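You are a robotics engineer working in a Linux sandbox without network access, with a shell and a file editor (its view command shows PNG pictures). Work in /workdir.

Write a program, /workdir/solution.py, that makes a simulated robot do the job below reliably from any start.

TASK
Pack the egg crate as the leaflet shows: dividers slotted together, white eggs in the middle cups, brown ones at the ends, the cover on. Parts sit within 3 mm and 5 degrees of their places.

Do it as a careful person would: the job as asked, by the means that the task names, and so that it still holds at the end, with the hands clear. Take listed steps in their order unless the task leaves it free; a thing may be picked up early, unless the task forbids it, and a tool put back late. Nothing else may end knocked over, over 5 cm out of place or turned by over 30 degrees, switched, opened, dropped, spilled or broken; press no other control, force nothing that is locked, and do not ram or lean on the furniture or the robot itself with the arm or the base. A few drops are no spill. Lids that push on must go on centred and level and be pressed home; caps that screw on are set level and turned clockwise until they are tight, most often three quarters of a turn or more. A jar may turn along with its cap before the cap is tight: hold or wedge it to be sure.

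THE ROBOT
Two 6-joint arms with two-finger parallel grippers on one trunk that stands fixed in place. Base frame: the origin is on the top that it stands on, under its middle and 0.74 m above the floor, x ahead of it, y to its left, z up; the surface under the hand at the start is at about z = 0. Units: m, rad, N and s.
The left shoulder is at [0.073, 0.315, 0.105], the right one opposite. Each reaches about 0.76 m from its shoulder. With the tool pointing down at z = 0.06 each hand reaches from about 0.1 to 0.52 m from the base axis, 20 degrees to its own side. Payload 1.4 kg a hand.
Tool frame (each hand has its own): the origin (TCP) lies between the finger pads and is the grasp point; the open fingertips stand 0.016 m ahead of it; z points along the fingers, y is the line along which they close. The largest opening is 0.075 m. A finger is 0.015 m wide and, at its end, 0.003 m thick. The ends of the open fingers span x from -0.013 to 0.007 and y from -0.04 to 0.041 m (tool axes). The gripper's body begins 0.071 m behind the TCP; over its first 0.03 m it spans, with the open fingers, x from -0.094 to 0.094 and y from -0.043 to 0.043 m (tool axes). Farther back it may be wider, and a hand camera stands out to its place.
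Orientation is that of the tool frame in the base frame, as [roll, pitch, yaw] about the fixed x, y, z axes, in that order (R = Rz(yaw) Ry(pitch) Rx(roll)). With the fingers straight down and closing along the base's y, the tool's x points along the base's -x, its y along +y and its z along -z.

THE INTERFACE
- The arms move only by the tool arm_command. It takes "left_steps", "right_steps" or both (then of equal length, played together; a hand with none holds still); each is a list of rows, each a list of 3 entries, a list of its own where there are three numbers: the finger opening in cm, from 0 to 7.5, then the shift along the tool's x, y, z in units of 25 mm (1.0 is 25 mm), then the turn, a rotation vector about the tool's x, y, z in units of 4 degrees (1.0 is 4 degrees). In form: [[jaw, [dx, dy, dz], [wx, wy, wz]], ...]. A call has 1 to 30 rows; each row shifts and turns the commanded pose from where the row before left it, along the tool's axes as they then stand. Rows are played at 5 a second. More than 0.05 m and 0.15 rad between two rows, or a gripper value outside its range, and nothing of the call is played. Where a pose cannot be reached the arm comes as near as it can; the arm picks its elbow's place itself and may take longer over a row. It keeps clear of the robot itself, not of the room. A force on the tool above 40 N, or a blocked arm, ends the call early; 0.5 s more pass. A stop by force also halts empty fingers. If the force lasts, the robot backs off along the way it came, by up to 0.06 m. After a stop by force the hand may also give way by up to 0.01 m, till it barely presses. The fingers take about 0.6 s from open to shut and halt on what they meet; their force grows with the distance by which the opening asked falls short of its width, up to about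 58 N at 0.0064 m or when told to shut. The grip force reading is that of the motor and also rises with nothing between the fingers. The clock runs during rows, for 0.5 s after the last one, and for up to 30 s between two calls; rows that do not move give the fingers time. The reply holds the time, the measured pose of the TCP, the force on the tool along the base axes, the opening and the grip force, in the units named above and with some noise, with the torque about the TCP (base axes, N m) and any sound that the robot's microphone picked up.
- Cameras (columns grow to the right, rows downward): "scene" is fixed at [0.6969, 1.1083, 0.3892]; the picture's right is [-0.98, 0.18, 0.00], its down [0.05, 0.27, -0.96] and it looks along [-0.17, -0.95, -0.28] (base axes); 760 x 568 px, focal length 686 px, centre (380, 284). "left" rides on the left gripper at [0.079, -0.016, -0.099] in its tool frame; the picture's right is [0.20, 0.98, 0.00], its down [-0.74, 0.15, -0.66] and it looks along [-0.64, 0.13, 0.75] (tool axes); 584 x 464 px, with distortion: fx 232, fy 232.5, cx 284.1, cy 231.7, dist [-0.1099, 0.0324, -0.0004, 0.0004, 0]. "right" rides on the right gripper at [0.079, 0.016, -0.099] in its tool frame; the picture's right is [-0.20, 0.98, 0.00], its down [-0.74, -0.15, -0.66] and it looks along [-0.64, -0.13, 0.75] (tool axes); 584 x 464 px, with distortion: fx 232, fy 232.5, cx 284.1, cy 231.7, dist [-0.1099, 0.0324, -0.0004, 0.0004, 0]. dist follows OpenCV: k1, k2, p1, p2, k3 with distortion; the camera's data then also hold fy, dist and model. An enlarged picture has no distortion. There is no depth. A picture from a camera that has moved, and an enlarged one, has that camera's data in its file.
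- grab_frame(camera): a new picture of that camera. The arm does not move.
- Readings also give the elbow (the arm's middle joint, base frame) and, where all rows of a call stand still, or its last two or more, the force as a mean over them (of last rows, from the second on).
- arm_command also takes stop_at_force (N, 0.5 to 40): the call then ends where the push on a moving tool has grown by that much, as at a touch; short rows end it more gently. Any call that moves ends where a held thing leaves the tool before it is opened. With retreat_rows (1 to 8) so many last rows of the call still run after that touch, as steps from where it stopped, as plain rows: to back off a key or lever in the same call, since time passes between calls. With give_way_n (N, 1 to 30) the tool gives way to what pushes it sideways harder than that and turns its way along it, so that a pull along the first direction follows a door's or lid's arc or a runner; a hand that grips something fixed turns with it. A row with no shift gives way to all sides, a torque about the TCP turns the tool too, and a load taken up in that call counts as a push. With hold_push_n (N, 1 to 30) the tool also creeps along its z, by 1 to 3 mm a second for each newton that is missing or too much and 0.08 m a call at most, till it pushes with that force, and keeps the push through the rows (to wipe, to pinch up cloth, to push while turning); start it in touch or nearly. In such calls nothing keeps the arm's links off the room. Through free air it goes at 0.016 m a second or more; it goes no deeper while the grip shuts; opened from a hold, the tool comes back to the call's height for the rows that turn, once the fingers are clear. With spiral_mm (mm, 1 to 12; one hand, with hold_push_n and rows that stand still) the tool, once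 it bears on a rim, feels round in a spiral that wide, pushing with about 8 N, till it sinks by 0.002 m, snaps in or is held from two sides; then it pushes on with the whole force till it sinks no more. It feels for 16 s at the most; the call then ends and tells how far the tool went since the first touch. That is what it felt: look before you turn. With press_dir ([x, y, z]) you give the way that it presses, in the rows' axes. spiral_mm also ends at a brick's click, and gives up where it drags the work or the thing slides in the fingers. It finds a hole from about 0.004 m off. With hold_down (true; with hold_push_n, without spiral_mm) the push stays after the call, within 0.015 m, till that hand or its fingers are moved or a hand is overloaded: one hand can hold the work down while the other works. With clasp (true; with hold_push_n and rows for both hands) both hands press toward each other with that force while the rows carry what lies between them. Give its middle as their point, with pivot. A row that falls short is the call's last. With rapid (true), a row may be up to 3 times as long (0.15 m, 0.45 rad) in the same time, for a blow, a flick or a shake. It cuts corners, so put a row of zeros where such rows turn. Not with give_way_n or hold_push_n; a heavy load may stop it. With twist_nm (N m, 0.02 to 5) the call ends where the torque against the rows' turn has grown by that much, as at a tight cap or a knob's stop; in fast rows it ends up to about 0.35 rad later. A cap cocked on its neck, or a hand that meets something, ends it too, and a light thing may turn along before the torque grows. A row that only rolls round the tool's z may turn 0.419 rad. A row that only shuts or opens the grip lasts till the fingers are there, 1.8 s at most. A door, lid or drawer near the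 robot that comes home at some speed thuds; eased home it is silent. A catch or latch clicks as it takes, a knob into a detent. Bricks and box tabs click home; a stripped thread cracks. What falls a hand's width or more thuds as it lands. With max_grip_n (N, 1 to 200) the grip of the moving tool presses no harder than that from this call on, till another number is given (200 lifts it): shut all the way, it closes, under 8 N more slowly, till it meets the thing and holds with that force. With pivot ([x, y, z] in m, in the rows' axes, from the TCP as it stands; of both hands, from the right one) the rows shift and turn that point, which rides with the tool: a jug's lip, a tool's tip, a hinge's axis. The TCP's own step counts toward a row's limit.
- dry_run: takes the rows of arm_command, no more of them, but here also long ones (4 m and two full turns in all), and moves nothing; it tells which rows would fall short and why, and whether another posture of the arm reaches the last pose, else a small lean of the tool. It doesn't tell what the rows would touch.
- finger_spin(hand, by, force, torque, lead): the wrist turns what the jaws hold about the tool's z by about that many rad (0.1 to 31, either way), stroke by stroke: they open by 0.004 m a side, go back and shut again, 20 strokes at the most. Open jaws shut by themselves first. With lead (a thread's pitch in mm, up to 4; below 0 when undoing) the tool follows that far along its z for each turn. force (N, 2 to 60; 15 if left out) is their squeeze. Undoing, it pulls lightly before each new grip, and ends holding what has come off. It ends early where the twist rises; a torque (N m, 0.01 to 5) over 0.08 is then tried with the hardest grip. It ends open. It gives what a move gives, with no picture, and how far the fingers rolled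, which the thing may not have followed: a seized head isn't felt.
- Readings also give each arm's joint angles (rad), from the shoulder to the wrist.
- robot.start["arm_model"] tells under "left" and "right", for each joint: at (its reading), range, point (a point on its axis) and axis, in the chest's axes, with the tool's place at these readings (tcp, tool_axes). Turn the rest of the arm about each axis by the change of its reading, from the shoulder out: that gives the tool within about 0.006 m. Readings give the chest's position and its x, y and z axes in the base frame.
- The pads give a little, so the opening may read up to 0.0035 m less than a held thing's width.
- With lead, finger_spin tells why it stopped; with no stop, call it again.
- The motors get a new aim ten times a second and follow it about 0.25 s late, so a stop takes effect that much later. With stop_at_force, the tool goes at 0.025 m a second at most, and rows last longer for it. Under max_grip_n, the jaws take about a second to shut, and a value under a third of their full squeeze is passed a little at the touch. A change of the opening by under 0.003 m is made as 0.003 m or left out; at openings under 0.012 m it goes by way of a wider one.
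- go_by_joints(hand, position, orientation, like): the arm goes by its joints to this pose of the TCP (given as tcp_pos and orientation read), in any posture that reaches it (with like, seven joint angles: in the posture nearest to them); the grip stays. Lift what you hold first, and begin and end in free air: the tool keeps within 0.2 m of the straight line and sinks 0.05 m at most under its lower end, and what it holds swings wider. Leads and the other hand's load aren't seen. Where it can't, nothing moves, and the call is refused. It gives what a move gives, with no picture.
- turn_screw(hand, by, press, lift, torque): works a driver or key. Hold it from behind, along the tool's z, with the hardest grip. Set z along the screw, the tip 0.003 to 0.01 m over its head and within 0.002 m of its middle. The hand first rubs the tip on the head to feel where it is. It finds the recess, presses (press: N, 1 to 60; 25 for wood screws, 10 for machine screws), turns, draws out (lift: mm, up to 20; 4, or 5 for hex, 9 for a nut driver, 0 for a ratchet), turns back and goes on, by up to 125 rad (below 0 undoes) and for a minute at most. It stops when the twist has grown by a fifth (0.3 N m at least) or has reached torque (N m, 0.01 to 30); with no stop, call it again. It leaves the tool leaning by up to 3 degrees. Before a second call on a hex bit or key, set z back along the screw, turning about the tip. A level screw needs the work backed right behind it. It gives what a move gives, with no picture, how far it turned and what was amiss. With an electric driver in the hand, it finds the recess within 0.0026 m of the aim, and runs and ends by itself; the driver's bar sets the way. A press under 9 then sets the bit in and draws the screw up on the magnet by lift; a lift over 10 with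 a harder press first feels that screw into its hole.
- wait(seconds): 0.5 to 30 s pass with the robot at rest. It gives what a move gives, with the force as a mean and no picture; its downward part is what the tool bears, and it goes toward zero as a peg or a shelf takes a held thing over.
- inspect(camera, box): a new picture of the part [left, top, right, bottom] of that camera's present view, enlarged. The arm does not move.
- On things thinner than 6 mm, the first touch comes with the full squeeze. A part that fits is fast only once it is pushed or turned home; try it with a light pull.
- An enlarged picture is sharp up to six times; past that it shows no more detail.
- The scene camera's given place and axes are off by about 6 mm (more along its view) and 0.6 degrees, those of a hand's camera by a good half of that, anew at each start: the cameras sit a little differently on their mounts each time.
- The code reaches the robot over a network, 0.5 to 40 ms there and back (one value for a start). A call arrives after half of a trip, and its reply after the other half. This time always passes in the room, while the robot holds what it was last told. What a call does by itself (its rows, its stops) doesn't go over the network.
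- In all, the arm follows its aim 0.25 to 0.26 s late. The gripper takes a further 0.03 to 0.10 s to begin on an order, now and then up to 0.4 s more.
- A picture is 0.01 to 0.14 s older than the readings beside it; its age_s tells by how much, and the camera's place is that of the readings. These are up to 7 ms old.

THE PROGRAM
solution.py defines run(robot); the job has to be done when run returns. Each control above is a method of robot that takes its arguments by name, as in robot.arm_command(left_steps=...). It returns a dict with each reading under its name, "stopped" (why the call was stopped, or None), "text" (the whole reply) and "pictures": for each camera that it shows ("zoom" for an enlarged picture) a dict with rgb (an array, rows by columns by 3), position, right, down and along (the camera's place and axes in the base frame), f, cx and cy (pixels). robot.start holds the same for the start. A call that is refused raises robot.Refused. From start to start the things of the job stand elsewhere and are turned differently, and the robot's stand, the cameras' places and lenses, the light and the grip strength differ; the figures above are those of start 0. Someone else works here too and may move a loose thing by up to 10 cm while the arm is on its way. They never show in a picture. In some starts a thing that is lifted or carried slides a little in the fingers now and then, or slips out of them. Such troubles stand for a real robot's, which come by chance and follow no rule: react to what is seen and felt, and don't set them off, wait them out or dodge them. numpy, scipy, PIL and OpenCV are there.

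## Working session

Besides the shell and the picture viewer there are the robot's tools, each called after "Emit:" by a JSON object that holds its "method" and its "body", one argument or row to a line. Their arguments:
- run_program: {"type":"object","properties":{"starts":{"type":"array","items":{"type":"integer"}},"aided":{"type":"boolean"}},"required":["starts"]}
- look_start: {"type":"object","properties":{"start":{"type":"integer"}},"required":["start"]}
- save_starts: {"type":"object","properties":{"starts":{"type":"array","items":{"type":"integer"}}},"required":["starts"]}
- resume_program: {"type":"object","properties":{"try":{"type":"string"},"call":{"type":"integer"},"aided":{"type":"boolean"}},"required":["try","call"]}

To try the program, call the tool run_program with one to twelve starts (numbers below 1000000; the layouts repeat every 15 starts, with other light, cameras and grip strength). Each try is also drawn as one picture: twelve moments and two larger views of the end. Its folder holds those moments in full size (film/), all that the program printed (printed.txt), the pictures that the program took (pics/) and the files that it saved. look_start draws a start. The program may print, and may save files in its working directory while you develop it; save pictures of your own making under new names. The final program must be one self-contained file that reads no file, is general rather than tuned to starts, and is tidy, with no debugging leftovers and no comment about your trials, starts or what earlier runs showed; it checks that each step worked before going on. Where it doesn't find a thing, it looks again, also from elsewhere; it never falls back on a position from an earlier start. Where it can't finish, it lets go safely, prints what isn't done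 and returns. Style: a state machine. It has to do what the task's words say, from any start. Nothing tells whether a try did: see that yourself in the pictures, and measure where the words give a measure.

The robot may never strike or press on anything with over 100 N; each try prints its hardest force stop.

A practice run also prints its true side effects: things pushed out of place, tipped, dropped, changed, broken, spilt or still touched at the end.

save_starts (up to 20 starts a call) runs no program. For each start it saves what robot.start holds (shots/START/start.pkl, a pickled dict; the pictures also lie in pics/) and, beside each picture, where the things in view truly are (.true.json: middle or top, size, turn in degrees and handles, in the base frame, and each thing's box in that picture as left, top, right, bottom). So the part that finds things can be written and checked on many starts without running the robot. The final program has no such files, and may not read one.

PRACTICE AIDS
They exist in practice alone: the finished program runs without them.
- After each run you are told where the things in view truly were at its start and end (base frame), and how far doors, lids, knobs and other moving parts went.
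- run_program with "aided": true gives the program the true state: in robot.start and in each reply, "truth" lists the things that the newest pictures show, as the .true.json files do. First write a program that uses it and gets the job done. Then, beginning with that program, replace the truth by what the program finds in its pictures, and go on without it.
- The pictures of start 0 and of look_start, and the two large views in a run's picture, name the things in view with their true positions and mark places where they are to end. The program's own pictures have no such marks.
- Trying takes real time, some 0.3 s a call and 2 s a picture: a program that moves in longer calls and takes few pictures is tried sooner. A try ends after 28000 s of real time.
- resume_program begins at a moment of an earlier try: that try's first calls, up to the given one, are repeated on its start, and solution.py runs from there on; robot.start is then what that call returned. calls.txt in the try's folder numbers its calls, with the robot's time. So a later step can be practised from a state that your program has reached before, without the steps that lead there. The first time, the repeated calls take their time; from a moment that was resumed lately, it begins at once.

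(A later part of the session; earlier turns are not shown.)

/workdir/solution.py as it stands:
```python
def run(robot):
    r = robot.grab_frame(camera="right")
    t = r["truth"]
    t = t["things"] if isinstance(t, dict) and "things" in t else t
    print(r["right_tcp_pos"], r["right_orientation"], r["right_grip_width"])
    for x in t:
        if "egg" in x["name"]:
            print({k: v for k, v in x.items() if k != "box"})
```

```bash
cd /workdir && cp bak/sol_066.py solution.py && cat src/08_world.py src/12_scout.py
```

```text
# ---------------------------------------------------------------- the scene

FIT_DOUBT = spread(0.15 * MM, 0.06 * DEG)
EGGS, DIVIDERS = ("brown", "white", "egg"), ("long", "short")
EGG_PIVOT = mm(0, 0, -7.8)


def leaning(axes):
    """The pose on its cup of an egg with these axes."""
    return pose(axes, -EGG_PIVOT[2] * axes[:, 2] * (1, 1, 0))


def underside(thing, T):
    return apply(T, thing.shape.points)[:, 2].min()


def seat_doubt(kind, T, placed):
    """How closely a thing at pose T follows its slot or cup. An egg tilts about a point under its middle."""
    if kind in DIVIDERS:
        return turned(spread(mm(0.5 if placed else 1, 0.4, 0.2), np.array([0.7 if placed else 2, 0.1, 0.5]) * DEG), T)
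    if kind in EGGS:
        tilt = 3 * DEG + angle(T[:3, 2], Z) / 5 if placed else 1 * DEG
        return about(spread(0.15 * MM, tilt), T[:3, :3] @ -EGG_PIVOT)
    return resting(1 * MM, 0.5 * DEG)


class World:
    """The robot, its cameras and the things that it knows of. Until a cup of the egg board has been
    seen, a stand-in "egg" sits in it."""

    def __init__(self, robot):
        self.robot, self.chart, self.things = robot, Map(), []
        self.scene = SceneCamera(robot, self.chart)
        self.arms = [Arm(robot, self.chart, name) for name in SIDES]
        self.large = [self.add(name) for name in ("leaflet", "cover", "crate", "board", "rack")]
        self.leaflet, self.cover, self.crate, self.board, self.rack = self.large
        self.slots = [Place(self.rack, kind, T) for kind, T in RACK_SLOTS]
        self.cups = [Place(self.board, "egg", pose(p=cup)) for cup in BOARD_CUPS]
        self.goals = [Place(self.crate, kind, T) for kind, T in CRATE_SLOTS]
        self.goals += [Place(self.crate, "brown" if cup[0] else "white", pose(p=cup)) for cup in CRATE_CUPS]
        self.goals.append(Place(self.crate, "cover", pose(p=Z * FLOOR_Z)))
        for place in self.slots + self.cups:
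            self.seat(self.add(place.kind), place, place.offset)

    @property
    def time(self):
        return max(arm.time for arm in self.arms)

    def add(self, name):
        self.things.append(Thing(self.chart, name))
        return self.things[-1]

    def seat(self, thing, place, T, placed=False):
        thing.put(place.holder, T, seat_doubt(thing.name, T, placed), place)

    def named(self, *names):
        return [thing for thing in self.things if thing.name in names and thing.found]

    def occupant(self, place):
        return next((thing for thing in self.things if thing.place is place and thing.found), None)

    def other(self, arm):
        return self.arms[arm is self.arms[0]]

    def contents(self, thing):
        return [other for other in self.things if other.holder is thing and other.found]

    def whole(self, thing):
        """The shape of a thing with all that sits in it."""
        parts = [Body(part.shape, part.offset) for part in self.contents(thing)]
        return Group([Body(thing.shape, np.eye(4)), *parts]) if parts else thing.shape

    def covered(self):
        """Tells whether the cover sits on the crate or has fallen on it."""
        cover, crate = self.cover, self.crate
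        if not (cover.known and cover.fallen and crate.known):
            return cover in self.contents(crate)
        points = apply(cover.T, cover.shape.points)
        return any(thing.body().distance(points, 30 * MM).min() < 10 * MM for thing in (crate, *self.contents(crate)))

    def bodies(self, *but):
        return [thing.body() for thing in self.things if thing.known and thing not in but]

    def standing(self, *but):
        """All that stands still: the things, the trunk and, once it is known, the wall that the robot faces."""
        walls = []
        for fixture in (self.board, self.rack):
            if fixture.known:
                back = fixture.T[:3, 1] * np.sign(fixture.T[0, 1])
                foot = fixture.at + back * FROM_WALL[fixture.name]
                walls.append(Body(WALL, flat(foot[0], foot[1], math.atan2(back[1], back[0]))))
        return self.bodies(*but) + TRUNK + walls[:1]

    def obstacles(self, arm, *but):
        """What this arm and its load must keep clear of."""
        return self.standing(arm.load, *but) + self.other(arm).bodies(ARM_SPACING)

    def occluders(self, view, *but):
        bodies = self.bodies(*but) + TRUNK
        for arm in self.arms:
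            if arm.camera is not view.camera:
                bodies += arm.bodies()
            elif arm not in but:
                bodies.append(arm.body())
        return bodies

    def picture(self, camera, body=None, margin=20 * MM):
        """A new view; with a body, enlarged to show just that."""
        if body is None:
            return camera.took(View(self.robot.grab_frame(camera=camera.name)["pictures"][camera.name]))
        whole = copy.copy(camera.whole)
        whole.T = camera.T
        corners = apply(body.T, body.shape.corners)
        pixels, size = whole.project(corners), np.array([whole.width, whole.height])
        low, high = np.clip(pixels.min(0), 0, size), np.clip(pixels.max(0), 0, size)
        half = size / 2 * np.clip(((high - low + 2 * margin * whole.scale(corners.mean(0))) / size).max(), 1 / 6, 1)
        middle = np.clip((low + high) / 2, half, size - half)
        box = [int(value) for value in (*(middle - half), *(middle + half))]
        return camera.took(View(self.robot.inspect(camera=camera.name, box=box)["pictures"]["zoom"]))

    def search(self, view, frame, extra=0.0):
        """Finds a thing or a hand in a view, within its doubt and this much more."""
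        view.T = view.camera.T
        doubt = self.chart.doubt(frame, view.camera) + extra
        body, contents = frame.body(), [] if frame in self.arms else self.contents(frame)
        others = self.occluders(view, frame, *contents)
        if not contents:
            return search_pose(view, body, doubt, others)
        T = search_pose(view, Body(self.whole(frame), body.T), doubt, others).T
        return self.fit_alone(view, frame, T, doubt, others)

    def fit_alone(self, view, thing, T, doubt, others):
        """Fits a thing that lies about pose T by its own edges, without those of its contents."""
        others = others + [Body(part.shape, T @ part.offset) for part in self.contents(thing)]
        return fit_pose(view, Body(thing.shape, T), 2 * doubt, others, reaches=(2, 1.5))

    def accept(self, view, frame, fit, jump=None):
        """Enters a fit into the map. A thing that lies well outside its doubt is taken to have made a `jump`;
        if it is screwed down, the hand has."""
        noise = np.linalg.inv(fit.info + np.linalg.inv(spread(0.1, 1.0)))
        miss, noise = gap(frame.T, fit.T) + noise @ fit.pull, 9 * noise + FIT_DOUBT
        if jump is not None and miss @ np.linalg.solve(self.chart.doubt(frame, view.camera) + noise, miss) > 25:
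            (view.camera.arm if frame in (self.board, self.rack) else frame).loosen(jump)
        self.chart.update(frame, view.camera, miss, noise)
        view.T = view.camera.T

    def observe(self, view, frame, least=0.5, jump=None):
        """Measures a thing or a hand in a view; tells whether it is there, or None if the view can't tell."""
        fit = self.search(view, frame)
        if jump is not None and fit.support < least + 0.2 and fit.expected:
            wider = self.search(view, frame, jump)
            sunk = frame.place and underside(frame, wider.T) < underside(frame, frame.place.T) - 2 * MM
            fit = wider if wider.support > max(fit.support, least) + 0.12 and not sunk else fit
        if fit.support >= least:
            self.accept(view, frame, fit, jump)
            return True
        return False if fit.expected >= (30 if frame.name in EGGS else 120) else None


# ---------------------------------------------------------------- going to look

# Arms and headings (in degrees) from which the table is looked over.
LOOKOUTS = ((0, -15), (0, -65), (1, 60), (0, 35), (1, 5), (1, 110), (1, -50), (0, 85), (0, -110))
# A point beyond the open fingers that the hand's camera sees well.
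BEFORE_THE_HAND = mm(-15, 0, 133)
ELBOW_ROOM = 60 * MM


class Scout:
    """Takes the hands to where they work, or to where their cameras see what is needed."""

    def __init__(self, world, survey):
        self.world, self.survey = world, survey

    def aloft(self, arm, heading, tilt, back=0.45):
        """The tool's pose high over the arm's base, looking toward a heading; None if there is no room for it."""
        posture = np.array([heading, -back, math.pi - tilt - CRANK - 1.42 + back, 1.42, 0, 0])
        tool = arm.true_for(forward_kinematics(posture, arm.side)[0])
        return tool if arm.clearance(tool[None], WIDEST, self.world.standing(arm.load))[0] > 25 * MM else None

    def raise_arm(self, arm, heading=None, tilt=20 * DEG):
        """Brings the hand aloft; tells whether it could."""
        heading = inverse_kinematics(arm.read, arm.side)[0] if heading is None else heading
        tool = self.aloft(arm, heading, tilt if self.world.leaflet.known else max(tilt, 35 * DEG))
        return tool is not None and arm.travel(tool, self.world.obstacles(arm))

    def reach(self, arm, goal):
        """Takes a hand to a pose, the other arm making room if it has to; tells whether there was a way."""
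        world, other = self.world, self.world.other(arm)
        tools = np.array([shifted(goal, Z * height) for height in (ELBOW_ROOM, -ELBOW_ROOM / 2)])

        def room(tool):
            bodies = other.bodies(ARM_SPACING, tool)
            return arm.clearance(tools, WIDEST, bodies, arm.load_points(), 2 * ELBOW_ROOM, table=False).min()

        if room(other.T) >= ELBOW_ROOM and arm.travel(goal, world.obstacles(arm)):
            return True
        aside = [self.aloft(other, other.side * heading * DEG, 20 * DEG, back)
                 for heading in range(-30, 136, 15) for back in (0.15, 0.3, 0.45)]
        aside = [tool for tool in aside if tool is not None]
        for tool in sorted(aside, key=lambda tool: 0.02 * distance_between(tool, other.T) - room(tool))[:4]:
            if other.travel(tool, world.obstacles(other)):
                break
        return arm.travel(goal, world.obstacles(arm))

    def views(self, first=None):
        """View after view of the table: from where the cameras are, from the lookouts and into the nooks."""
        world = self.world
        if first is not None:
            yield world.picture(first.camera)
        yield world.picture(world.scene)
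        for tilt in (20, 42, 0):
            for index, heading in LOOKOUTS:
                arm = world.arms[index]
                if arm.at[2] < 0.2:
                    self.raise_arm(arm)
                if self.raise_arm(arm, (heading + tilt - 20) * DEG, tilt * DEG):
                    yield world.picture(arm.camera)
            for nook in self.nooks() if tilt == 20 and self.survey.eggs_missing() else ():
                yield from (world.picture(arm.camera) for arm in self.visit(None, nook, 1))

    def nooks(self):
        """Points beside the large things, where an egg may have rolled to."""
        for thing in self.world.large:
            half = thing.shape.corners.max(0) + 8 * MM
            for side in ((0.5, -1), (-0.5, -1), (0, 1), (1, 0), (-1, 0)) if thing.known else ():
                yield apply(thing.T, np.r_[half[:2] * side, 8 * MM])

    def views_toward(self, thing):
        """Views of the table between a thing and the nearer arm."""
        world = self.world
        arm = min(world.arms, key=lambda arm: np.linalg.norm(thing.at - shoulder(arm.side)))
        toward = thing.at - shoulder(arm.side)
        for aside in (0, 35 * DEG * arm.side):
            if self.raise_arm(arm, math.atan2(toward[1], toward[0]) + aside, 8 * DEG):
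                view = world.picture(arm.camera)
                for other in (world.crate, world.rack):
                    world.observe(view, other)
                yield view
        yield world.picture(world.scene)

    def visit(self, thing, middle, count):
        """Takes a hand in turn to so many places from which it sees a thing from different sides."""
        world, options, sides = self.world, [], []
        bodies = world.standing(thing, *world.contents(thing))
        for arm, tilt in itertools.product((arm for arm in world.arms if not arm.load), degrees(25, 10, 40)):
            yaws = np.arange(24) * 15 * DEG
            tools = np.array([pose(down(yaw, tilt), middle) @ pose(p=-BEFORE_THE_HAND) for yaw in yaws])
            room = np.minimum(slack(arm.joints(tools)), 0.4)
            clear = arm.clearance(tools, WIDEST, [*world.standing(), PARKED[-arm.side]])
            for k in np.flatnonzero((room > 0.12) & (clear > 28 * MM)):
                if in_sight((tools[k] @ arm.camera.mount.value)[:3, 3], middle, bodies):
                    options.append((abs(tilt - 25 * DEG) - room[k] + 0.3 * (arm.side < 0), yaws[k], arm, tools[k]))
        while options and len(sides) < count:
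            def cost(option):
                alike = [math.cos(option[1] - side) ** 2 for side in sides]
                return option[0] + 1.5 * (max(alike) if sides else -abs(math.sin(option[1] - usual)) / 2)

            usual = math.atan2(*np.mean([(math.sin(o[1]), math.cos(o[1])) for o in options], axis=0))
            _, yaw, arm, tool = options.pop(int(np.argmin([cost(option) for option in options])))
            arm.jaw = WIDEST
            if self.reach(arm, tool):
                sides.append(yaw)
                yield arm
            else:
                options = [option for option in options if option[2] is not arm or math.cos(option[1] - yaw) < 0.8]

    def examine(self, egg):
        """Finds out from two sides how an egg rests, and in which cup if in any."""
        world, holder, views = self.world, egg.holder, 0
        guesses = Stance.all_at(egg.at, holder is not Table)
        for arm in self.visit(egg, egg.at, 2):
            if holder is not Table:
                self.survey.follow(world.picture(arm.camera), holder, dim=True)
            view, views = world.picture(arm.camera, Body(BALL, egg.T), 35 * MM), views + 1
            others, stray = world.occluders(view, egg), 9 * MM if holder is Table else 4 * MM
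            for guess in guesses:
                guess.T = pose(guess.T[:3, :3], egg.at)
            guesses = [guess.refined(view, egg.shape, others, stray) for guess in guesses]
            best = max(guesses, key=lambda guess: guess.merit)
            egg.put(holder, inv(holder.T) @ best.T, turned(best.doubt + spread(mm(4, 4, 0), 2 * DEG), inv(holder.T)))
            if best.support < 0.45 * views:
                egg.found = False
                raise Setback(f"the {egg.name} egg isn't where it was")
        self.survey.strays.discard(egg)
        for cup in world.cups + world.goals:
            if cup.holder is holder and cup.kind in EGGS and np.linalg.norm((cup.T[:3, 3] - egg.at)[:2]) < 14 * MM:
                axes = egg.offset[:3, :3]
                egg.put(holder, cup.offset @ leaning(axes), spread(1.5 * MM, 4 * DEG), cup)
```

```bash
cd /workdir && cat src/07_arm.py
```

```text
# ---------------------------------------------------------------- the arms

ROW_SHIFT, ROW_TURN = 25 * MM, 4 * DEG
JOINT_DOUBT = np.diag((degrees(0.8, 0.7, 0.8, 2.3, 1.3, 1.3)) ** 2)
POSTURE_DOUBT = spread(1.5 * MM, 0.4 * DEG)
PLAY = spread(0.3 * MM, 0.1 * DEG)
# A swoop's rows: the height over its end, and the share of a swing of the joints that hardly moves the hand.
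SWOOP = ((24, 0), (29, 1), (29, 1), (28, 0), (21, 0), (14, 0), (9, 0), (5, 0), (2, 0), (0, 0), (0, 0))
SWING = np.array([1, 0, -1, 1, -1, 1]) * 0.02
# Ways to get the hand over things: how far the shoulder rises, the elbow folds and the wrist pitches.
DETOURS = ((0.15, 0, 0), (0.3, 0, 0), (0.3, 0.2, 0.2), (0.55, 0.2, 0), (0.8, 0.6, 0), (1.0, 0.5, -0.3))
JOINT_WEIGHTS = (1, 1.3, 1, 0.5, 0.4, 0.3)


class Setback(Exception):
    """A step didn't work; the job looks at how things stand and tries again."""


def key_width(width):
    return round(width / (0.5 * MM)) * 0.5 * MM


def distance_between(A, B):
    d = gap(A, B)
    return math.hypot(np.linalg.norm(d[:3]), 0.25 * np.linalg.norm(d[3:]))


def eased(count):
    """Shares of a way for so many rows, slow at both ends."""
    speed = np.minimum(np.minimum(np.arange(count) + 0.5, count - np.arange(count) - 0.5), 2.0)
    return np.cumsum(speed) / speed.sum()


class HandCamera:
    """The camera on a gripper. Its mount is found from where the fingers show."""

    def __init__(self, arm, chart, picture):
        self.arm, self.name, self.whole = arm, arm.name, View(picture)
        self.given = inv(arm.read) @ self.whole.T
        self.mount = chart.add(self.given, spread(mm(3.5, 2.5, 4), 0.35 * DEG))
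        self.estimates = [self.mount, *arm.estimates]

    @property
    def T(self):
        return self.arm.T @ self.mount.value

    def took(self, view):
        self.arm.read = view.T @ inv(self.given)
        self.arm.drift()
        view.camera, view.T = self, self.T
        return view


class Arm:
    """One arm: `aim` is the pose commanded, `read` the pose read and `T` the true pose as far as it is known.
    `refused` are true poses that it couldn't get to."""
    known = True

    def __init__(self, robot, chart, name):
        self.robot, self.chart, self.name, self.side = robot, chart, name, SIDES[name]
        self.take(robot.start)
        self.aim = self.last_seen = self.read
        self.jaw, self.load = WIDEST, None
        self.trail, self.halted, self.refused = [self.aim], False, []
        self.stand = chart.add(pose(turn(Y * STAND_TILT), shoulder(self.side)), spread(2 * MM, degrees(0.3, 0.6, 0.1)))
        self.offsets = chart.add(np.zeros(6), JOINT_DOUBT)
        self.varying = chart.add(np.eye(4), POSTURE_DOUBT)
        self.estimates = [self.stand, self.offsets, self.varying]
        self.camera = HandCamera(self, chart, robot.start["pictures"][name])

    def take(self, reply):
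        R = Rotation.from_euler("xyz", reply[f"{self.name}_orientation"]).as_matrix()
        self.read = pose(R, reply[f"{self.name}_tcp_pos"])
        self.time, self.width = reply["t"], reply[f"{self.name}_grip_width"]
        self.force = np.array(reply[f"{self.name}_ft_force"])

    def true_for(self, read):
        q = inverse_kinematics(read, self.side)
        T = self.stand.value @ pose(p=-shoulder(self.side)) @ self.rejointed(read, q, q + self.offsets.value + sag(q))
        T[..., :3, :3] = self.varying.value[:3, :3] @ T[..., :3, :3]
        T[..., :3, 3] += self.varying.value[:3, 3]
        return T

    def solve(self, true):
        """For true tool poses: the poses on a level stand, their joint angles, and the readings of those joints."""
        T = np.array(true)
        T[..., :3, :3] = self.varying.value[:3, :3].T @ T[..., :3, :3]
        T[..., :3, 3] -= self.varying.value[:3, 3]
        T = pose(p=shoulder(self.side)) @ inv(self.stand.value) @ T
        q = inverse_kinematics(T, self.side)
        return T, q, q - self.offsets.value - sag(q - self.offsets.value)

    def rejointed(self, T, old, new):
        return forward_kinematics(new, self.side)[0] @ np.linalg.inv(forward_kinematics(old, self.side)[0]) @ T

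    def read_for(self, true):
        return self.rejointed(*self.solve(true))

    @property
    def T(self):
        return self.true_for(self.read)

    @property
    def at(self):
        return self.T[:3, 3]

    def joints(self, true):
        """The joint readings for true tool poses; a straight elbow stays so."""
        _, q, readings = self.solve(true)
        return np.where(q[..., 2:3] > 0, readings, q)

    def hovering(self, tools, height, pivot=None):
        """True tool poses raised by a height, and leaned outward about the pivot as far as the joints need it."""
        def strained(T):
            q = self.joints(T)
            return (slack(q) < 0.05) | (q[:, 2] < STRETCHED)

        tools = pose(p=Z * height) @ tools.reshape(-1, 4, 4)
        pivots = tools[:, :3, 3] if pivot is None else np.tile(pivot + Z * height, (len(tools), 1))
        return leaned(tools, pivots, self.side, strained, np.arange(1.5 * DEG, height * 0.25 * DEG / MM, 1.5 * DEG))

    def drift(self):
        """The part of the hand's error that goes with the posture is forgotten as the arm moves on."""
        way = distance_between(self.last_seen, self.read)
        if way > 0.3 * MM:
            share = math.exp(-0.5 * (way / 0.22) ** 2)
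            self.varying.value = between(np.eye(4), self.varying.value, share)
            self.chart.fade(self.varying, share, (1 - share ** 2) * POSTURE_DOUBT + PLAY)
            self.last_seen = self.read

    def loosen(self, doubt):
        self.chart.fade(self.varying, 1, doubt)

    def body(self):
        return Body(hand_shape(key_width(self.width), self.side), self.T)

    def bodies(self, spacing=0.0, tool=None):
        """The hand and the limbs, as they stand or for another true pose of the tool."""
        tool = self.T if tool is None else tool
        corners = forward_kinematics(self.joints(tool), self.side)[1]
        limbs = [limb(a, b, LIMB_RADIUS + spacing) for a, b in zip(corners, corners[1:])]
        return [Body(self.body().shape, tool), *limbs]

    # ---- moving

    def playable(self, aims):
        """These aims within the joints' limits, rounded as the robot rounds its steps, and with more rows
        where the elbow is nearly straight."""
        def strained(T):
            q = inverse_kinematics(T, self.side)
            return (q[:, 2] < 0.1) | (q[:, 3] > JOINT_HIGH[3] - 0.01)

        aims = np.array(aims)
        path = np.array([self.aim, *leaned(aims, aims[:, :3, 3], self.side, strained, np.arange(1, 30) * 0.5 * DEG)])
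        elbow, rows = np.maximum(inverse_kinematics(path, self.side)[:, 2], JOINT_LOW[2]), [self.aim]
        for a, b, stretch in zip(path, path[1:], np.diff(1 / elbow)):
            count = math.ceil(max(abs(stretch) / 0.12, distance_between(a, b) / (36 * MM), 1))
            for k in range(count):
                step = inv(rows[-1]) @ between(a, b, (k + 1) / count)
                rows.append(rows[-1] @ pose(turn(turn_vector(step[:3, :3]).round(4)), step[:3, 3].round(4)))
        return rows[1:] + rows[-1:] * (4 if elbow[-4:].min() < STRETCHED else 0)

    def rows(self, aims):
        """The arguments of a call that leads through these aims."""
        steps = [inv(a) @ b for a, b in zip([self.aim, *aims], aims)]
        return {f"{self.name}_steps": [[self.jaw * 100, (step[:3, 3] / ROW_SHIFT).tolist(),
                                        (turn_vector(step[:3, :3]) / ROW_TURN).tolist()] for step in steps]}

    def barred(self, aims):
        """Asks the robot whether it would halt on this way, to keep clear of itself."""
        return "would meet" in self.robot.dry_run(**self.rows(aims[::-(len(aims) // 30 + 1)][::-1]))["text"]

    def play(self, aims, **options):
        """Plays a row for each pose."""
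        aims = self.playable(aims)
        for first in range(0, len(aims), 30):
            some = aims[first:first + 30]
            reply = self.robot.arm_command(**self.rows(some), **options)
            self.take(reply)
            reached = int(np.argmin([distance_between(aim, self.read) for aim in some]))
            self.aim, self.trail = some[-1], (self.trail + some[:reached + 1])[-40:]
            if reply["stopped"] or "out of reach" in reply["text"] or distance_between(self.aim, self.read) > 40 * MM:
                self.aim, self.halted = self.read, "left the tool" not in (reply["stopped"] or "")
                if self.halted:
                    self.refused.append(self.true_for(aims[-1]))
                raise Setback(f"the {self.name} arm stopped: {reply['stopped'] or 'it fell short'}")

    def back_off(self):
        """Goes back a little along the way it came if something has halted it; tells whether it did."""
        way = [self.aim]
        while self.halted and self.trail and len(way) < 5:
            aim = self.trail.pop()
            if min(distance_between(aim, passed) for passed in way) > 12 * MM:
                way.append(aim)
        self.halted = False
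        if len(way) > 1:
            self.play(way[1:] + way[-1:])
        return len(way) > 1

    def shift(self, d, pace=20 * MM):
        """Shifts and turns the hand along a straight line, by the base axes."""
        way = max(np.linalg.norm(d[:3]) / pace, np.linalg.norm(d[3:]) / min(4 * pace, 0.12))
        count = math.ceil(way) + (2 if way > 1 else 0)
        start = self.aim
        self.play([nudged(start, d * share) for share in eased(max(count, 1))] + [nudged(start, d)])

    def rise(self, height, pace=20 * MM):
        self.shift(np.r_[0, 0, height, 0, 0, 0], pace)

    def move(self, goal, pace=20 * MM):
        self.shift(gap(self.read, self.read_for(goal)), pace)

    def settle(self, goal, shift=0.8 * MM, tilt=0.4 * DEG, tries=5):
        """Works against friction and sag until the hand is at the goal; tells whether it got there."""
        for attempt in range(tries + 1):
            miss = gap(self.read, self.read_for(goal))
            if np.linalg.norm(miss[:3]) < shift and np.linalg.norm(miss[3:]) < tilt:
                return True
            if attempt == tries or np.linalg.norm(gap(self.read, self.aim)[:3]) > 15 * MM:
                return False
            self.shift(miss)

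    def swoop(self, aim):
        """Lifts the hand and comes down on an aim, in a way that takes up the joints' play alike each time."""
        postures = [inverse_kinematics(shifted(aim, Z * height * MM), self.side) + share * SWING
                    for height, share in SWOOP]
        self.play(forward_kinematics(np.array(postures), self.side)[0])

    def grip(self, width, force=200):
        self.jaw = width
        self.play([self.aim], max_grip_n=force)

    # ---- keeping clear

    def clearance(self, tools, width, bodies, load=None, cap=35 * MM, table=True):
        """For each true tool pose, how far the hand, the arm and these points of a load stay from the bodies."""
        points = hand_points(key_width(width), self.side)
        points = apply_each(tools, points if load is None else np.vstack([points, load]))
        corners = forward_kinematics(self.joints(tools), self.side)[1]
        forearm = [corners[:, 2:3] * k + corners[:, 3:4] * (1 - k) for k in (0.25, 0.5, 0.75)]
        arm = np.concatenate([corners[:, 1:], *forearm], 1)
        result = np.full(len(tools), cap)
        if table:
            result = np.minimum(np.minimum(points[..., 2].min(1), arm[..., 2].min(1) - LIMB_RADIUS), cap)
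        for body in bodies:
            result = np.minimum(result, body.distance(points, cap).min(1))
            result = np.minimum(result, body.distance(arm, cap + LIMB_RADIUS).min(1) - LIMB_RADIUS)
        return result

    def own_room(self, tools, width):
        """For each true tool pose, how far the hand stays from the line through the arm's own base and upper arm."""
        corners = forward_kinematics(self.joints(tools), self.side)[1]
        points = apply_each(tools, hand_points(key_width(width), self.side)) - corners[:, :1]
        return np.linalg.norm(np.cross(points, unit(corners[:, 1:2] - corners[:, :1])), axis=-1).min(1)

    def load_points(self):
        if self.load is not None:
            points = self.load.shape.points
            return apply(self.load.offset, points[::len(points) // 250 + 1])

    def routes(self, start, goal):
        """Lists of postures that lead from one to the other, the short ones first."""
        def raised(q):
            T = forward_kinematics(q, self.side)[0]
            lifted = [inverse_kinematics(shifted(T, Z * h), self.side) for h in mm(25, 50, 90)]
            return lifted + [q + (0, -up, fold, pitch, 0, 0) for up, fold, pitch in DETOURS]

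        def usable(postures):
            return [[]] + [[q] for q in postures if slack(q) > 0.02 and outreach(q) > LEAST_OUTREACH]

        routes = [[start, *a, *b, goal] for a in usable(raised(start)) for b in usable(raised(goal))]
        routes += [[start, *a, goal] for a in usable(raised((start + goal) / 2))[1:]]
        routes += [[start, *a, *b, goal] for a, b in zip(*(usable(q + DRAWS[k::8] * 0.35 - (0, 0.3, 0, 0, 0, 0))
                                                           for k, q in enumerate((start, goal))))]
        return sorted(routes, key=lambda route: np.linalg.norm(np.diff(route, axis=0) * JOINT_WEIGHTS, axis=1).sum())

    def travel(self, goal, bodies, margin=30 * MM, pace=32 * MM):
        """Goes to a true pose along a way that keeps clear of the bodies; tells whether there is one."""
        start, end = inverse_kinematics(self.read, self.side), self.joints(goal)
        if min(slack(start) + 0.2, slack(end)) < 0:
            return False
        barred = 0
        for route in self.routes(start, end):
            postures = np.vstack([start, *(np.linspace(a, b, math.ceil(np.abs(b - a).max() / 0.025) + 2)[1:]
                                           for a, b in zip(route, route[1:]))])
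            tools = forward_kinematics(postures, self.side)[0]
            turns = np.linalg.norm(turn_vector(tools[1:, :3, :3] @ tools[:-1, :3, :3].swapaxes(1, 2)), axis=1)
            way = np.r_[0, np.cumsum(np.maximum(np.linalg.norm(np.diff(tools[:, :3, 3], axis=0), axis=1), 0.3 * turns))]
            room = self.clearance(self.true_for(tools), max(self.width, self.jaw), bodies, self.load_points())
            need = np.minimum(room[0] + 0.2 * way, room[-1] + 0.2 * (way[-1] - way)) - 2 * MM
            if (room >= np.minimum(need, margin)).all():
                stops = eased(math.ceil(way[-1] / pace) + 2) * way[-1]
                aims = forward_kinematics(np.column_stack([np.interp(stops, way, q) for q in postures.T]), self.side)[0]
                lag = gap(self.read, self.aim)
                aims = [nudged(aim, lag * max(0, 0.75 - k / 4)) for k, aim in enumerate(aims)] + [aims[-1]]
                if not self.barred(aims):
                    self.play(aims)
                    return True
                barred += 1
                if barred > 5:
                    break
        return False
```

```bash
cd /workdir && cat src/10_survey.py; cat dev/fake.py dev/t23.py dev/t25.py dev/only_egg.py dev/resume.py
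```

```text
# ---------------------------------------------------------------- the survey

BALL = EggShape(BROWN, 24 * MM, 24 * MM, 0.0)
PERCHES = mm(*itertools.product(range(-114, 115, 6), range(-72, 73, 6), [37]))
PUSHED, MISREAD = resting(12 * MM, 6 * DEG), spread(8 * MM, 2 * DEG)
LEANING, BOUNCES = spread(mm(15, 15, 10), 8 * DEG), mm((0, 0), (45, 0), (-45, 0), (0, 45), (0, -45))
# How a divider may stand in or on its slot, along its own axes.
ASKEW = spread(mm(4, 0.7, 5), degrees(3, 4, 0.7))
# The share of its edges that must show for a thing to count as found.
PROOF = {"leaflet": 0.7, "cover": 0.55, "crate": 0.6, "board": 0.5, "rack": 0.55}


def proof(thing):
    return PROOF[thing.name] - 0.1 * thing.fallen


def along_ray(view, point, share):
    """Doubt about a point's distance from the camera."""
    ray = np.r_[point - view.eye, 0, 0, 0] * share
    return np.outer(ray, ray)


def in_sight(eye, point, bodies):
    return cast_all(bodies, eye, unit(point - eye)[None])[0][0] > np.linalg.norm(point - eye)


class Stance:
    """A guess at how an egg rests, with the support that the views so far give it. On the table it stands
    or lies; `perched` on the board or the crate it may point any way."""

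    def __init__(self, T, perched, doubt=spread(4 * MM, 14 * DEG), support=0.0):
        self.T, self.perched, self.doubt, self.support = T, perched, doubt, support

    @staticmethod
    def all_at(point, perched):
        tilts = ((0, 1), (35, 6), (70, 8), (105, 8), (140, 6), (175, 1)) if perched else ((0, 1), (84, 8))
        return [Stance(pose(turn(Z * 2 * math.pi * k / count) @ turn(Y * tilt * DEG), point), perched)
                for tilt, count in tilts for k in range(count)]

    @property
    def merit(self):
        tilt = angle(self.T[:3, 2], Z)
        if self.perched:
            return self.support - 0.03 * tilt - 0.25 * max(0, tilt - 100 * DEG)
        return self.support - 0.5 * max(0, min(tilt, abs(tilt - 90 * DEG) - 15 * DEG))

    def refined(self, view, shape, others, stray=2 * MM):
        """The guess after this view; on the table, set down along the line of sight."""
        doubt = self.doubt + spread([stray, stray, 2 * MM], 2 * DEG) + along_ray(view, self.T[:3, 3], 0.03)
        fit = search_pose(view, Body(shape, self.T), doubt, others)
        if fit.info is None:
            return self
        axis, point = fit.T[:3, 2], fit.T[:3, 3]
        R = turn(Z * math.atan2(axis[1], axis[0])) @ turn(Y * angle(axis, Z))
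        if not self.perched:
            point = view.on_level(view.project(point), -shape.support(-R[2:])[0] @ R[2])
        tilt_doubt = np.linalg.inv(np.linalg.inv(doubt) + fit.info / 9)[3:, 3:]
        doubt = block_diag(np.diag(mm(4, 4, 4 if self.perched else 1) ** 2), tilt_doubt)
        return Stance(pose(R, point), self.perched, doubt, self.support + fit.support)


class Survey:
    """Finds the things in whatever views it is given. `strays` are eggs that have been seen from one side only."""

    def __init__(self, world):
        self.world, self.strays = world, set()

    def missing(self):
        world = self.world
        names = [thing.name for thing in world.things if not thing.found and thing.name not in EGGS]
        return names + [kind for kind, count in EGG_COUNT.items() for _ in range(count - len(world.named(kind)))]

    def eggs_missing(self):
        return any(name in EGGS for name in self.missing())

    def take_in(self, view):
        world = self.world
        if view.camera is not world.scene and view.camera.arm.load is None:
            world.observe(view, view.camera.arm)
        if world.cover.fallen and not world.cover.found and not self.find_fallen(view, world.cover):
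            return
        for thing in reversed(world.large):
            if thing.known and thing.holder is Table:
                self.follow(view, thing)
        tones = Tones(view, world.occluders(view))
        for thing in world.large:
            if not thing.found and self.find(tones, thing):
                view.T = view.camera.T
                tones = Tones(view, world.occluders(view))
        if world.board.known and world.named("egg"):
            self.count_eggs(tones)
        for holder in (world.crate, world.rack):
            if holder.known and set(DIVIDERS) & set(self.missing()):
                self.count_dividers(view.camera, holder)
        view.T = view.camera.T
        if self.eggs_missing() and not world.named("egg"):
            self.find_perched(view)
        if len(world.named(*EGGS)) < sum(EGG_COUNT.values()):
            self.find_strays(Tones(view, world.occluders(view)))
        if not self.eggs_missing():
            world.things = [thing for thing in world.things if thing.name != "egg"]

    # ---- the large things

    def follow(self, view, thing, dim=False):
        """Keeps up with a large thing, and tells whether it shows. A loose one counts as missing once it is
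        seen not to be there. Less of it has to show where it is `dim`, in the shadow of the hand."""
        world, least = self.world, proof(thing) - (0.3 if dim else 0.1)
        if thing is world.crate and world.covered():
            return world.observe(view, thing, least) or None
        if thing in (world.board, world.rack):
            return world.observe(view, thing, least, None if dim or view.camera is world.scene else MISREAD)
        seen = world.observe(view, thing, least, PUSHED)
        if seen is False:
            doubt = world.chart.doubt(thing, view.camera) + PUSHED
            seen = thing.found = self.confirm(view.camera, thing, thing.T, doubt)
        return seen

    def find(self, tones, thing):
        world, view = self.world, tones.view
        shape, others = world.whole(thing), world.occluders(view)
        two_sided = thing is world.leaflet or thing is not world.board and world.contents(thing)
        azimuths = tuple((np.arange(30 if two_sided else 15) + 0.5) * 12 * DEG)
        fits = []
        for _, T in likely_poses(tones, shape, self.level(thing), azimuths, 15 * MM, 0.3)[:4]:
            if thing is world.crate and two_sided and T[:3, 0] @ thing.T[:3, 0] < 0:
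                T = T @ flat(0, 0, math.pi)
            doubt = spread(mm(10, 10, 3), degrees(1.5, 1.5, 6)) + along_ray(view, T[:3, 3], 0.05)
            fits.append(search_pose(view, Body(shape, T), doubt, others))
            if fits[-1].support > 0.8 and thing is not world.rack:
                break
        fits = [fit for fit in fits if fit.support > PROOF[thing.name] - 0.15 and fit.count > 100]
        for fit in sorted(fits, key=lambda fit: -fit.support)[:2]:
            doubt = spread(2 * MM, 1.5 * DEG) + along_ray(view, fit.T[:3, 3], 0.02)
            if self.confirm(view.camera, thing, fit.T, doubt):
                return True
        return False

    def find_fallen(self, view, thing):
        """Looks for a thing about where it fell, and wherever else its outline shows. It may lean on something."""
        others, azimuths = self.world.occluders(view), tuple((np.arange(15) + 0.5) * 12 * DEG)
        starts = [flat(*(thing.at[:2] + aside), yaw_of(thing.T)) for aside in BOUNCES]
        starts += [T for _, T in likely_poses(Tones(view, others), thing.shape, 0.0, azimuths, 15 * MM, 0.3)[:4]]
        fits = [search_pose(view, Body(thing.shape, shifted(T, Z * 10 * MM)), LEANING, others) for T in starts]
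        best = max(fits, key=lambda fit: fit.count * fit.support)
        doubt = spread(2 * MM, 1.5 * DEG) + along_ray(view, best.T[:3, 3], 0.02)
        return best.support > proof(thing) - 0.1 and self.confirm(view.camera, thing, best.T, doubt)

    def level(self, thing):
        return CRATE_FEET if thing is self.world.crate else 0.0

    def confirm(self, camera, thing, T, doubt):
        """Looks for a large thing about pose T in an enlarged view, and enters it if it is there."""
        world = self.world
        body = Body(world.whole(thing), T)
        view = world.picture(camera, body)
        others = world.occluders(view, thing, *world.contents(thing))
        fit = search_pose(view, body, doubt, others)
        if thing is world.rack:
            flipped = search_pose(view, Body(body.shape, T @ flat(0, 0, math.pi)), doubt, others)
            fit = max(fit, flipped, key=lambda fit: fit.support)
        else:
            fit = world.fit_alone(view, thing, fit.T, doubt, others)
        if fit.support < proof(thing) or fit.count < 100 or angle(fit.T[:3, 2], Z) > (45 if thing.fallen else 8) * DEG:
            return False
        if thing.fallen:
            thing.put(Table, fit.T, spread(0.1, 20 * DEG))
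        else:
            thing.put(Table, flat(*fit.T[:2, 3], yaw_of(fit.T), self.level(thing)), resting(0.1, 20 * DEG))
        world.accept(view, thing, fit)
        return True

    def count_dividers(self, camera, holder):
        """Looks for lost dividers in the free slots of the crate or the rack."""
        world = self.world
        view = world.picture(camera, Body(world.whole(holder), holder.T), 60 * MM)
        for slot in world.slots + world.goals if world.observe(view, holder, 0.4) else ():
            lost = [thing for thing in world.things if thing.name == slot.kind in DIVIDERS and not thing.found]
            if lost and slot.holder is holder and not world.occupant(slot):
                fit = search_pose(view, Body(lost[0].shape, slot.T), turned(ASKEW, slot.T), world.occluders(view))
                if fit.support > 0.55 and fit.count > 80:
                    lost[0].put(holder, inv(holder.T) @ fit.T, spread(1.5 * MM, 1 * DEG), slot)

    # ---- the eggs

    def colour_of(self, view, point, table):
        """Tells a white egg from a brown one by the colour about its middle."""
        spots = point + np.cross(unit(point - view.eye), DRAWS[:40, :3]) * 5 * MM + Z * 6 * MM
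        colours = sample(view.smooth(1.0), view.project(spots)[None])[0] - table
        return "brown" if np.median(colours[:, 1:].sum(1)) > 0.68 else "white"

    def count_eggs(self, tones):
        """Settles what is in those cups of the board that show well."""
        world, board = self.world, self.world.board
        cups = [stand_in.place for stand_in in world.named("egg")]
        if not any(tones.view.inside(tones.view.project(cup.T[:3, 3]), 20) for cup in cups):
            return
        view = world.picture(tones.view.camera, Body(world.whole(board), board.T), 30 * MM)
        if not world.observe(view, board, 0.4):
            return
        for cup in sorted(cups, key=lambda cup: np.linalg.norm(cup.T[:3, 3] - view.eye)):
            stand_in, middle = world.occupant(cup), cup.T[:3, 3]
            others, colour = world.occluders(view, stand_in), self.colour_of(view, middle, tones.table)
            if not view.inside(view.project(middle), 20) or not in_sight(view.eye, middle + Z * 6 * MM, others):
                continue
            fit = search_pose(view, Body(SHAPES[colour], cup.T), spread(1 * MM, 3 * DEG), others)
            full = fit.support > 0.55 and fit.count > 22 and colour in self.missing()
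            if full or fit.support < 0.3 and fit.expected >= 30:
                world.things.remove(stand_in)
            if full:
                world.seat(world.add(colour), cup, cup.offset)

    def find_strays(self, tones):
        taken = []
        for _, T in likely_poses(tones, BALL, 24 * MM, (math.pi,), 6 * MM, 0.45)[:4]:
            point = T[:3, 3]
            kind = self.colour_of(tones.view, point, tones.table)
            if kind in self.missing() and all(np.linalg.norm(point - other) > 40 * MM for other in taken):
                taken.append(point)
                self.confirm_egg(tones.view.camera, kind, point, Table)

    def find_perched(self, view):
        """Looks for lost eggs anywhere on the board and the crate."""
        world = self.world
        for holder, kind in itertools.product((world.board, world.crate), EGG_COUNT):
            if holder.known and kind in self.missing():
                tones = Tones(view, world.occluders(view, world.board, world.crate))
                points = apply(holder.T, PERCHES)
                discs = points[:, None] + np.cross(unit(points - view.eye)[:, None], unit(DRAWS[:50, :3])) * 19 * MM
                scores = tones.shell(kind, discs).mean(1)
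                if scores.max() > 0.4:
                    self.confirm_egg(view.camera, kind, points[scores.argmax()], holder)

    def confirm_egg(self, camera, kind, point, holder):
        """Looks for an egg about a point in an enlarged view, and enters it if it is there."""
        world = self.world
        view = world.picture(camera, Body(BALL, pose(p=point)))
        others = world.occluders(view)
        guesses = [guess.refined(view, SHAPES[kind], others) for guess in Stance.all_at(point, holder is not Table)]
        best = max(guesses, key=lambda guess: guess.merit)
        if best.support > 0.6:
            egg = world.add(kind)
            egg.put(holder, inv(holder.T) @ best.T, turned(best.doubt + spread(mm(5, 5, 0), 3 * DEG), inv(holder.T)))
            self.strays.add(egg)
exec(open('/workdir/dev/lib.py').read())
class Fake:
    class Refused(Exception): pass
    def __init__(s,n): s.start=load_start(n)
    def grab_frame(s,camera): return s.start
def fake_world(n,packed=False):
    r=Fake(n); w=World(r); T=r.start['truth']
    def get(k): return [t for t in T if k in t['name']]
    for th,k,z in((w.crate,'egg crate',CRATE_FEET),(w.cover,'crate cover',0),(w.leaflet,'leaflet',0)):
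        if get(k): th.put(Table,truth_T(get(k)[0],z),resting(1e-3,.01))
    if get('leaflet'): pass
    L,S=get('long div'),get('short div')
    if L and len(S)==2:
        mid=min(S,key=lambda s:np.linalg.norm(np.subtract(s['centre'],L[0]['centre'])))
        d=np.subtract(L[0]['centre'],mid['centre']); w.rack.put(Table,flat(*mid['centre'][:2],math.atan2(d[1],d[0])-math.pi/2),resting(1e-3,.01))
    E=get('hen'); on=[e for e in E if abs(e['centre'][2]-.038)<.002]
    best=None
    for c in BOARD_CUPS:
        B=flat(*on[0]['centre'][:2],on[0]['yaw']*DEG)@pose(p=-c*(1,1,0))
        k=sum(min(np.linalg.norm(apply(B,c2)-e['centre']) for c2 in BOARD_CUPS)<.004 for e in on)
        if best is None or k>best[0]: best=(k,B)
    w.board.put(Table,best[1],resting(1e-3,.01))
    w.things=[t for t in w.things if t.name!='egg']
    if packed:
        for t,g in zip(w.named('long','short'),w.goals): w.seat(t,g,g.offset)
    if packed==2:
        for g in w.goals[3:9]: w.seat(w.add(g.kind),g,g.offset)
    else:
        for e in E:
            t=w.add(e['name'].split()[0])
            if e in on:
                c=min(w.cups,key=lambda c:np.linalg.norm(c.T[:3,3]-e['centre'])); w.seat(t,c,c.offset)
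            else: t.put(Table,pose(turn(Z*e['yaw']*DEG)@turn(Y*e['tilt']*DEG),e['centre']),resting(1e-3,.01))
    return w
def hname(h): return [k for k,v in globals().items() if v is h and k.startswith('BY')][0]
def show(p):
    if not p: return 'None'
    T=p.thing.T@p.hold
    return f"{p.arm.name} {hname(p.handling)} c{p.cost:.2f} tilt {angle(T[:3,2],-Z)/DEG:.0f} hold {p.hold[:3,3]*1e3} -> {p.place.kind} {p.place.T[:2,3]*1e3} {yaw_of(p.place.T)/DEG:.0f}"
exec(open('/workdir/dev/fake.py').read())
w=fake_world(4,2); P=Planner(w)
e=w.named('brown')[0]; g=e.place
for h in (-170,-87,93,10):
    e.put(Table,pose(turn(Z*h*DEG)@turn(Y*84*DEG),mm(72,-170,21.3)),resting(1e-3,.01))
    t=time.time(); p=P.direct(e,[(g,0)]); q=P.by_way_of(e,[(c,0) for c in w.cups],[(g,0)]); print(h,show(p),'|',show(q),f'{time.time()-t:.1f}s')
    for a in w.arms:
        c=P.pick_costs(a,e,e.T,BY_SHELL); ok=np.argwhere(np.isfinite(c)); print('  ',a.name,len(ok))
        for i,j in sorted(ok,key=lambda k:c[tuple(k)])[:5]:
            T=(e.T@BY_SHELL.turns[j]@BY_SHELL.holds[i])[None]
            qq=a.joints(T); C=forward_kinematics(qq,a.side)[1][0]
            u=limb(C[0],C[1],LIMB_RADIUS).distance(apply(T[0],hand_points(0.06,a.side)),.099).min()
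            print(f'      hold {i*10-90} c{c[i,j]:.2f} tilt {angle(T[0,:3,2],-Z)/DEG:.0f} trunk {a.clearance(T,0.06,TRUNK,table=False,cap=.099)[0]*1e3:.0f} upper {u*1e3:.0f} q {qq[0]} out {outreach(qq)[0]*1e3:.0f}')
exec(open('/workdir/dev/fake.py').read())
seed=int(sys.argv[1]); rng=np.random.default_rng(seed); out=[]
for k in range(int(sys.argv[2])):
    n=rng.choice([1,4,6,8,12,13,2,11]); w=fake_world(n,2); J=Job.__new__(Job); J.world=w; J.planner=Planner(w); J.survey=Survey(w)
    e=w.named('brown')[rng.integers(4)]; e.found=False
    while True:
        p=np.array([rng.uniform(-.08,.55),rng.uniform(-.42,.45),.0213])
        d=min(b.distance(p[None],.1)[0] for b in w.standing())
        if 0.0225<d<(0.1 if k%2 else 0.04): break
    h=rng.uniform(-180,180); e.put(Table,pose(turn(Z*h*DEG)@turn(Y*84*DEG),p),resting(1e-3,.01))
    t=time.time(); plan=J.plan_for(e)
    best=min((float(np.min(J.planner.pick_costs(a,e,e.T,H))),a.name[0],hname(H)[8:]) for a in w.arms for H in HANDLINGS['brown'])
    print(n,(p[:2]*1e3).round(),f'h{h:.0f} d{d*1e3:.0f}',f'{plan.arm.name[0]} {plan.cost:.1f} {plan.place.kind}' if plan else 'NONE',f'pick {best[0]:.1f}{best[1]}{best[2]} {time.time()-t:.0f}s',flush=True)

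_choose0=Job.choose
def _choose1(self):
    if [g.kind for g in self.open_goals()]==['cover']: return self.retire
    return _choose0(self)
Job.choose=_choose1

# for resume_program: robot.start gets all three pictures
_winit=World.__init__
def _winit2(self,robot):
    pics={c:robot.grab_frame(camera=c) for c in('scene','left','right')}
    robot.start={**robot.wait(seconds=0.5),'pictures':{c:r['pictures'][c] for c,r in pics.items()}}
    _winit(self,robot)
World.__init__=_winit2
_jinit=Job.__init__
def _jinit2(self,robot):
    _jinit(self,robot); w=self.world
    w.crate.put(Table,flat(0.385,0.246,-112*DEG,CRATE_FEET),resting(6*MM,2*DEG))
    for t,g in zip(w.named('long','short'),w.goals): w.seat(t,g,g.offset)
    w.things=[t for t in w.things if t.name!='egg']
    for g in w.goals[3:9]:
        if np.linalg.norm(g.T[:2,3]-(0.390,0.179))>0.02: w.seat(w.add(g.kind),g,g.offset)
    CAP[0]=220
Job.__init__=_jinit2
```

```bash
cd /workdir && grep -n "class EggShape" -A42 src/02_shape.py; grep -n "def down" -A8 src/01_geom.py; grep -n "leans\b\|leans(" src/*.py; cat dev/ed.py
```

```text
91:class EggShape:
92-    """An egg about its middle, with its long axis along z."""
93-
94-    def __init__(self, surface, radius=21.3 * MM, half=28.6 * MM, taper=0.135):
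95-        self.surface, self.taper, self.axes = surface, taper, np.array([radius, radius, half])
96-        t = np.linspace(0, math.pi, 181)
97-        self.r = radius * np.sin(t) * (1 + taper * np.cos(t))
98-        self.z = half * np.cos(t)
99-        self.slope = np.arctan2(-np.gradient(self.z), np.gradient(self.r))
100-        self.points = self.support(unit(np.random.default_rng(0).normal(size=(200, 3))))
101-        self.corners = np.array(list(itertools.product((-1.02, 1.02), repeat=3))) * self.axes
102-
103-    def support(self, normals):
104-        """The points of the shell that have these normals."""
105-        slope = np.arccos(np.clip(normals[:, 2], -1, 1))
106-        r, z = np.interp(slope, self.slope, self.r), np.interp(slope, self.slope, self.z)
107-        return np.c_[unit(normals[:, :2]) * r[:, None], z]
108-
109-    def edges(self, eye):
110-        toward = unit(eye)
111-        a = np.linspace(0, 2 * math.pi, 64, endpoint=False)[:, None]
112-        first = unit(np.cross(toward, [0.6, 0.8, 0.01]))
113-        out = np.cos(a) * first + np.sin(a) * np.cross(toward, first)
114-        normals = out
115-        for _ in range(3):
116-            sine = (self.support(normals) * normals).sum(1, keepdims=True) / np.linalg.norm(eye)
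117-            normals = out * np.sqrt(np.maximum(1 - sine ** 2, 0)) + toward * sine
118-        points = self.support(normals)
119-        return points, unit(np.cross(normals, points - eye))
120-
121-    def distance(self, points):
122-        radius = np.linalg.norm(points[:, :2], axis=1)
123-        slope = self.slope[::6]
124-        reach = self.r[::6] * np.sin(slope) + self.z[::6] * np.cos(slope)
125-        return (radius[:, None] * np.sin(slope) + points[:, 2:] * np.cos(slope) - reach).max(1)
126-
127-    def cast(self, eye, rays):
128-        """Meets each ray with the ellipsoid that is as wide as the egg at that height."""
129-        t = -rays @ eye
130-        for _ in range(3):
131-            swell = 1 + self.taper * np.clip((eye[2] + t * rays[:, 2]) / self.axes[2], -1, 1)
132-            axes = self.axes * np.c_[swell, swell, np.ones(len(rays))] - 0.2 * MM
133-            o, d = eye / axes, rays / axes
104:def down(yaw, tilt):
105-    """Tool axes: fingers down, the camera behind the heading `yaw`; `tilt` swings the fingers toward it."""
106-    return turn(Z * yaw) @ turn(-Y * tilt) @ np.diag([-1.0, 1.0, -1.0])
107-
src/05_robot.py:77:def leaned(tools, pivots, side, strained, leans):
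src/05_robot.py:80:    for lean in leans:
src/11_plan.py:63:def leans(thing):
src/11_plan.py:157:        for lean in leans(thing):
src/11_plan.py:171:        for n, lean in enumerate(leans(arm.load)):
import glob
def sub(key,a,b,n=1):
    path=glob.glob(f'/workdir/src/{key}*')[0] if key[0].isdigit() else '/workdir/dev/'+key
    s=open(path).read(); assert s.count(a)>=1,(path,a[:80]); open(path,'w').write(s.replace(a,b) if n==0 else s.replace(a,b,n))
def cut(key,a,b,new):
    """replace from the start of a up to (not including) b"""
    path=glob.glob(f'/workdir/src/{key}*')[0] if key[0].isdigit() else '/workdir/dev/'+key
    s=open(path).read(); i=s.index(a); j=len(s) if b is None else s.index(b,i); open(path,'w').write(s[:i]+new+s[j:])
```

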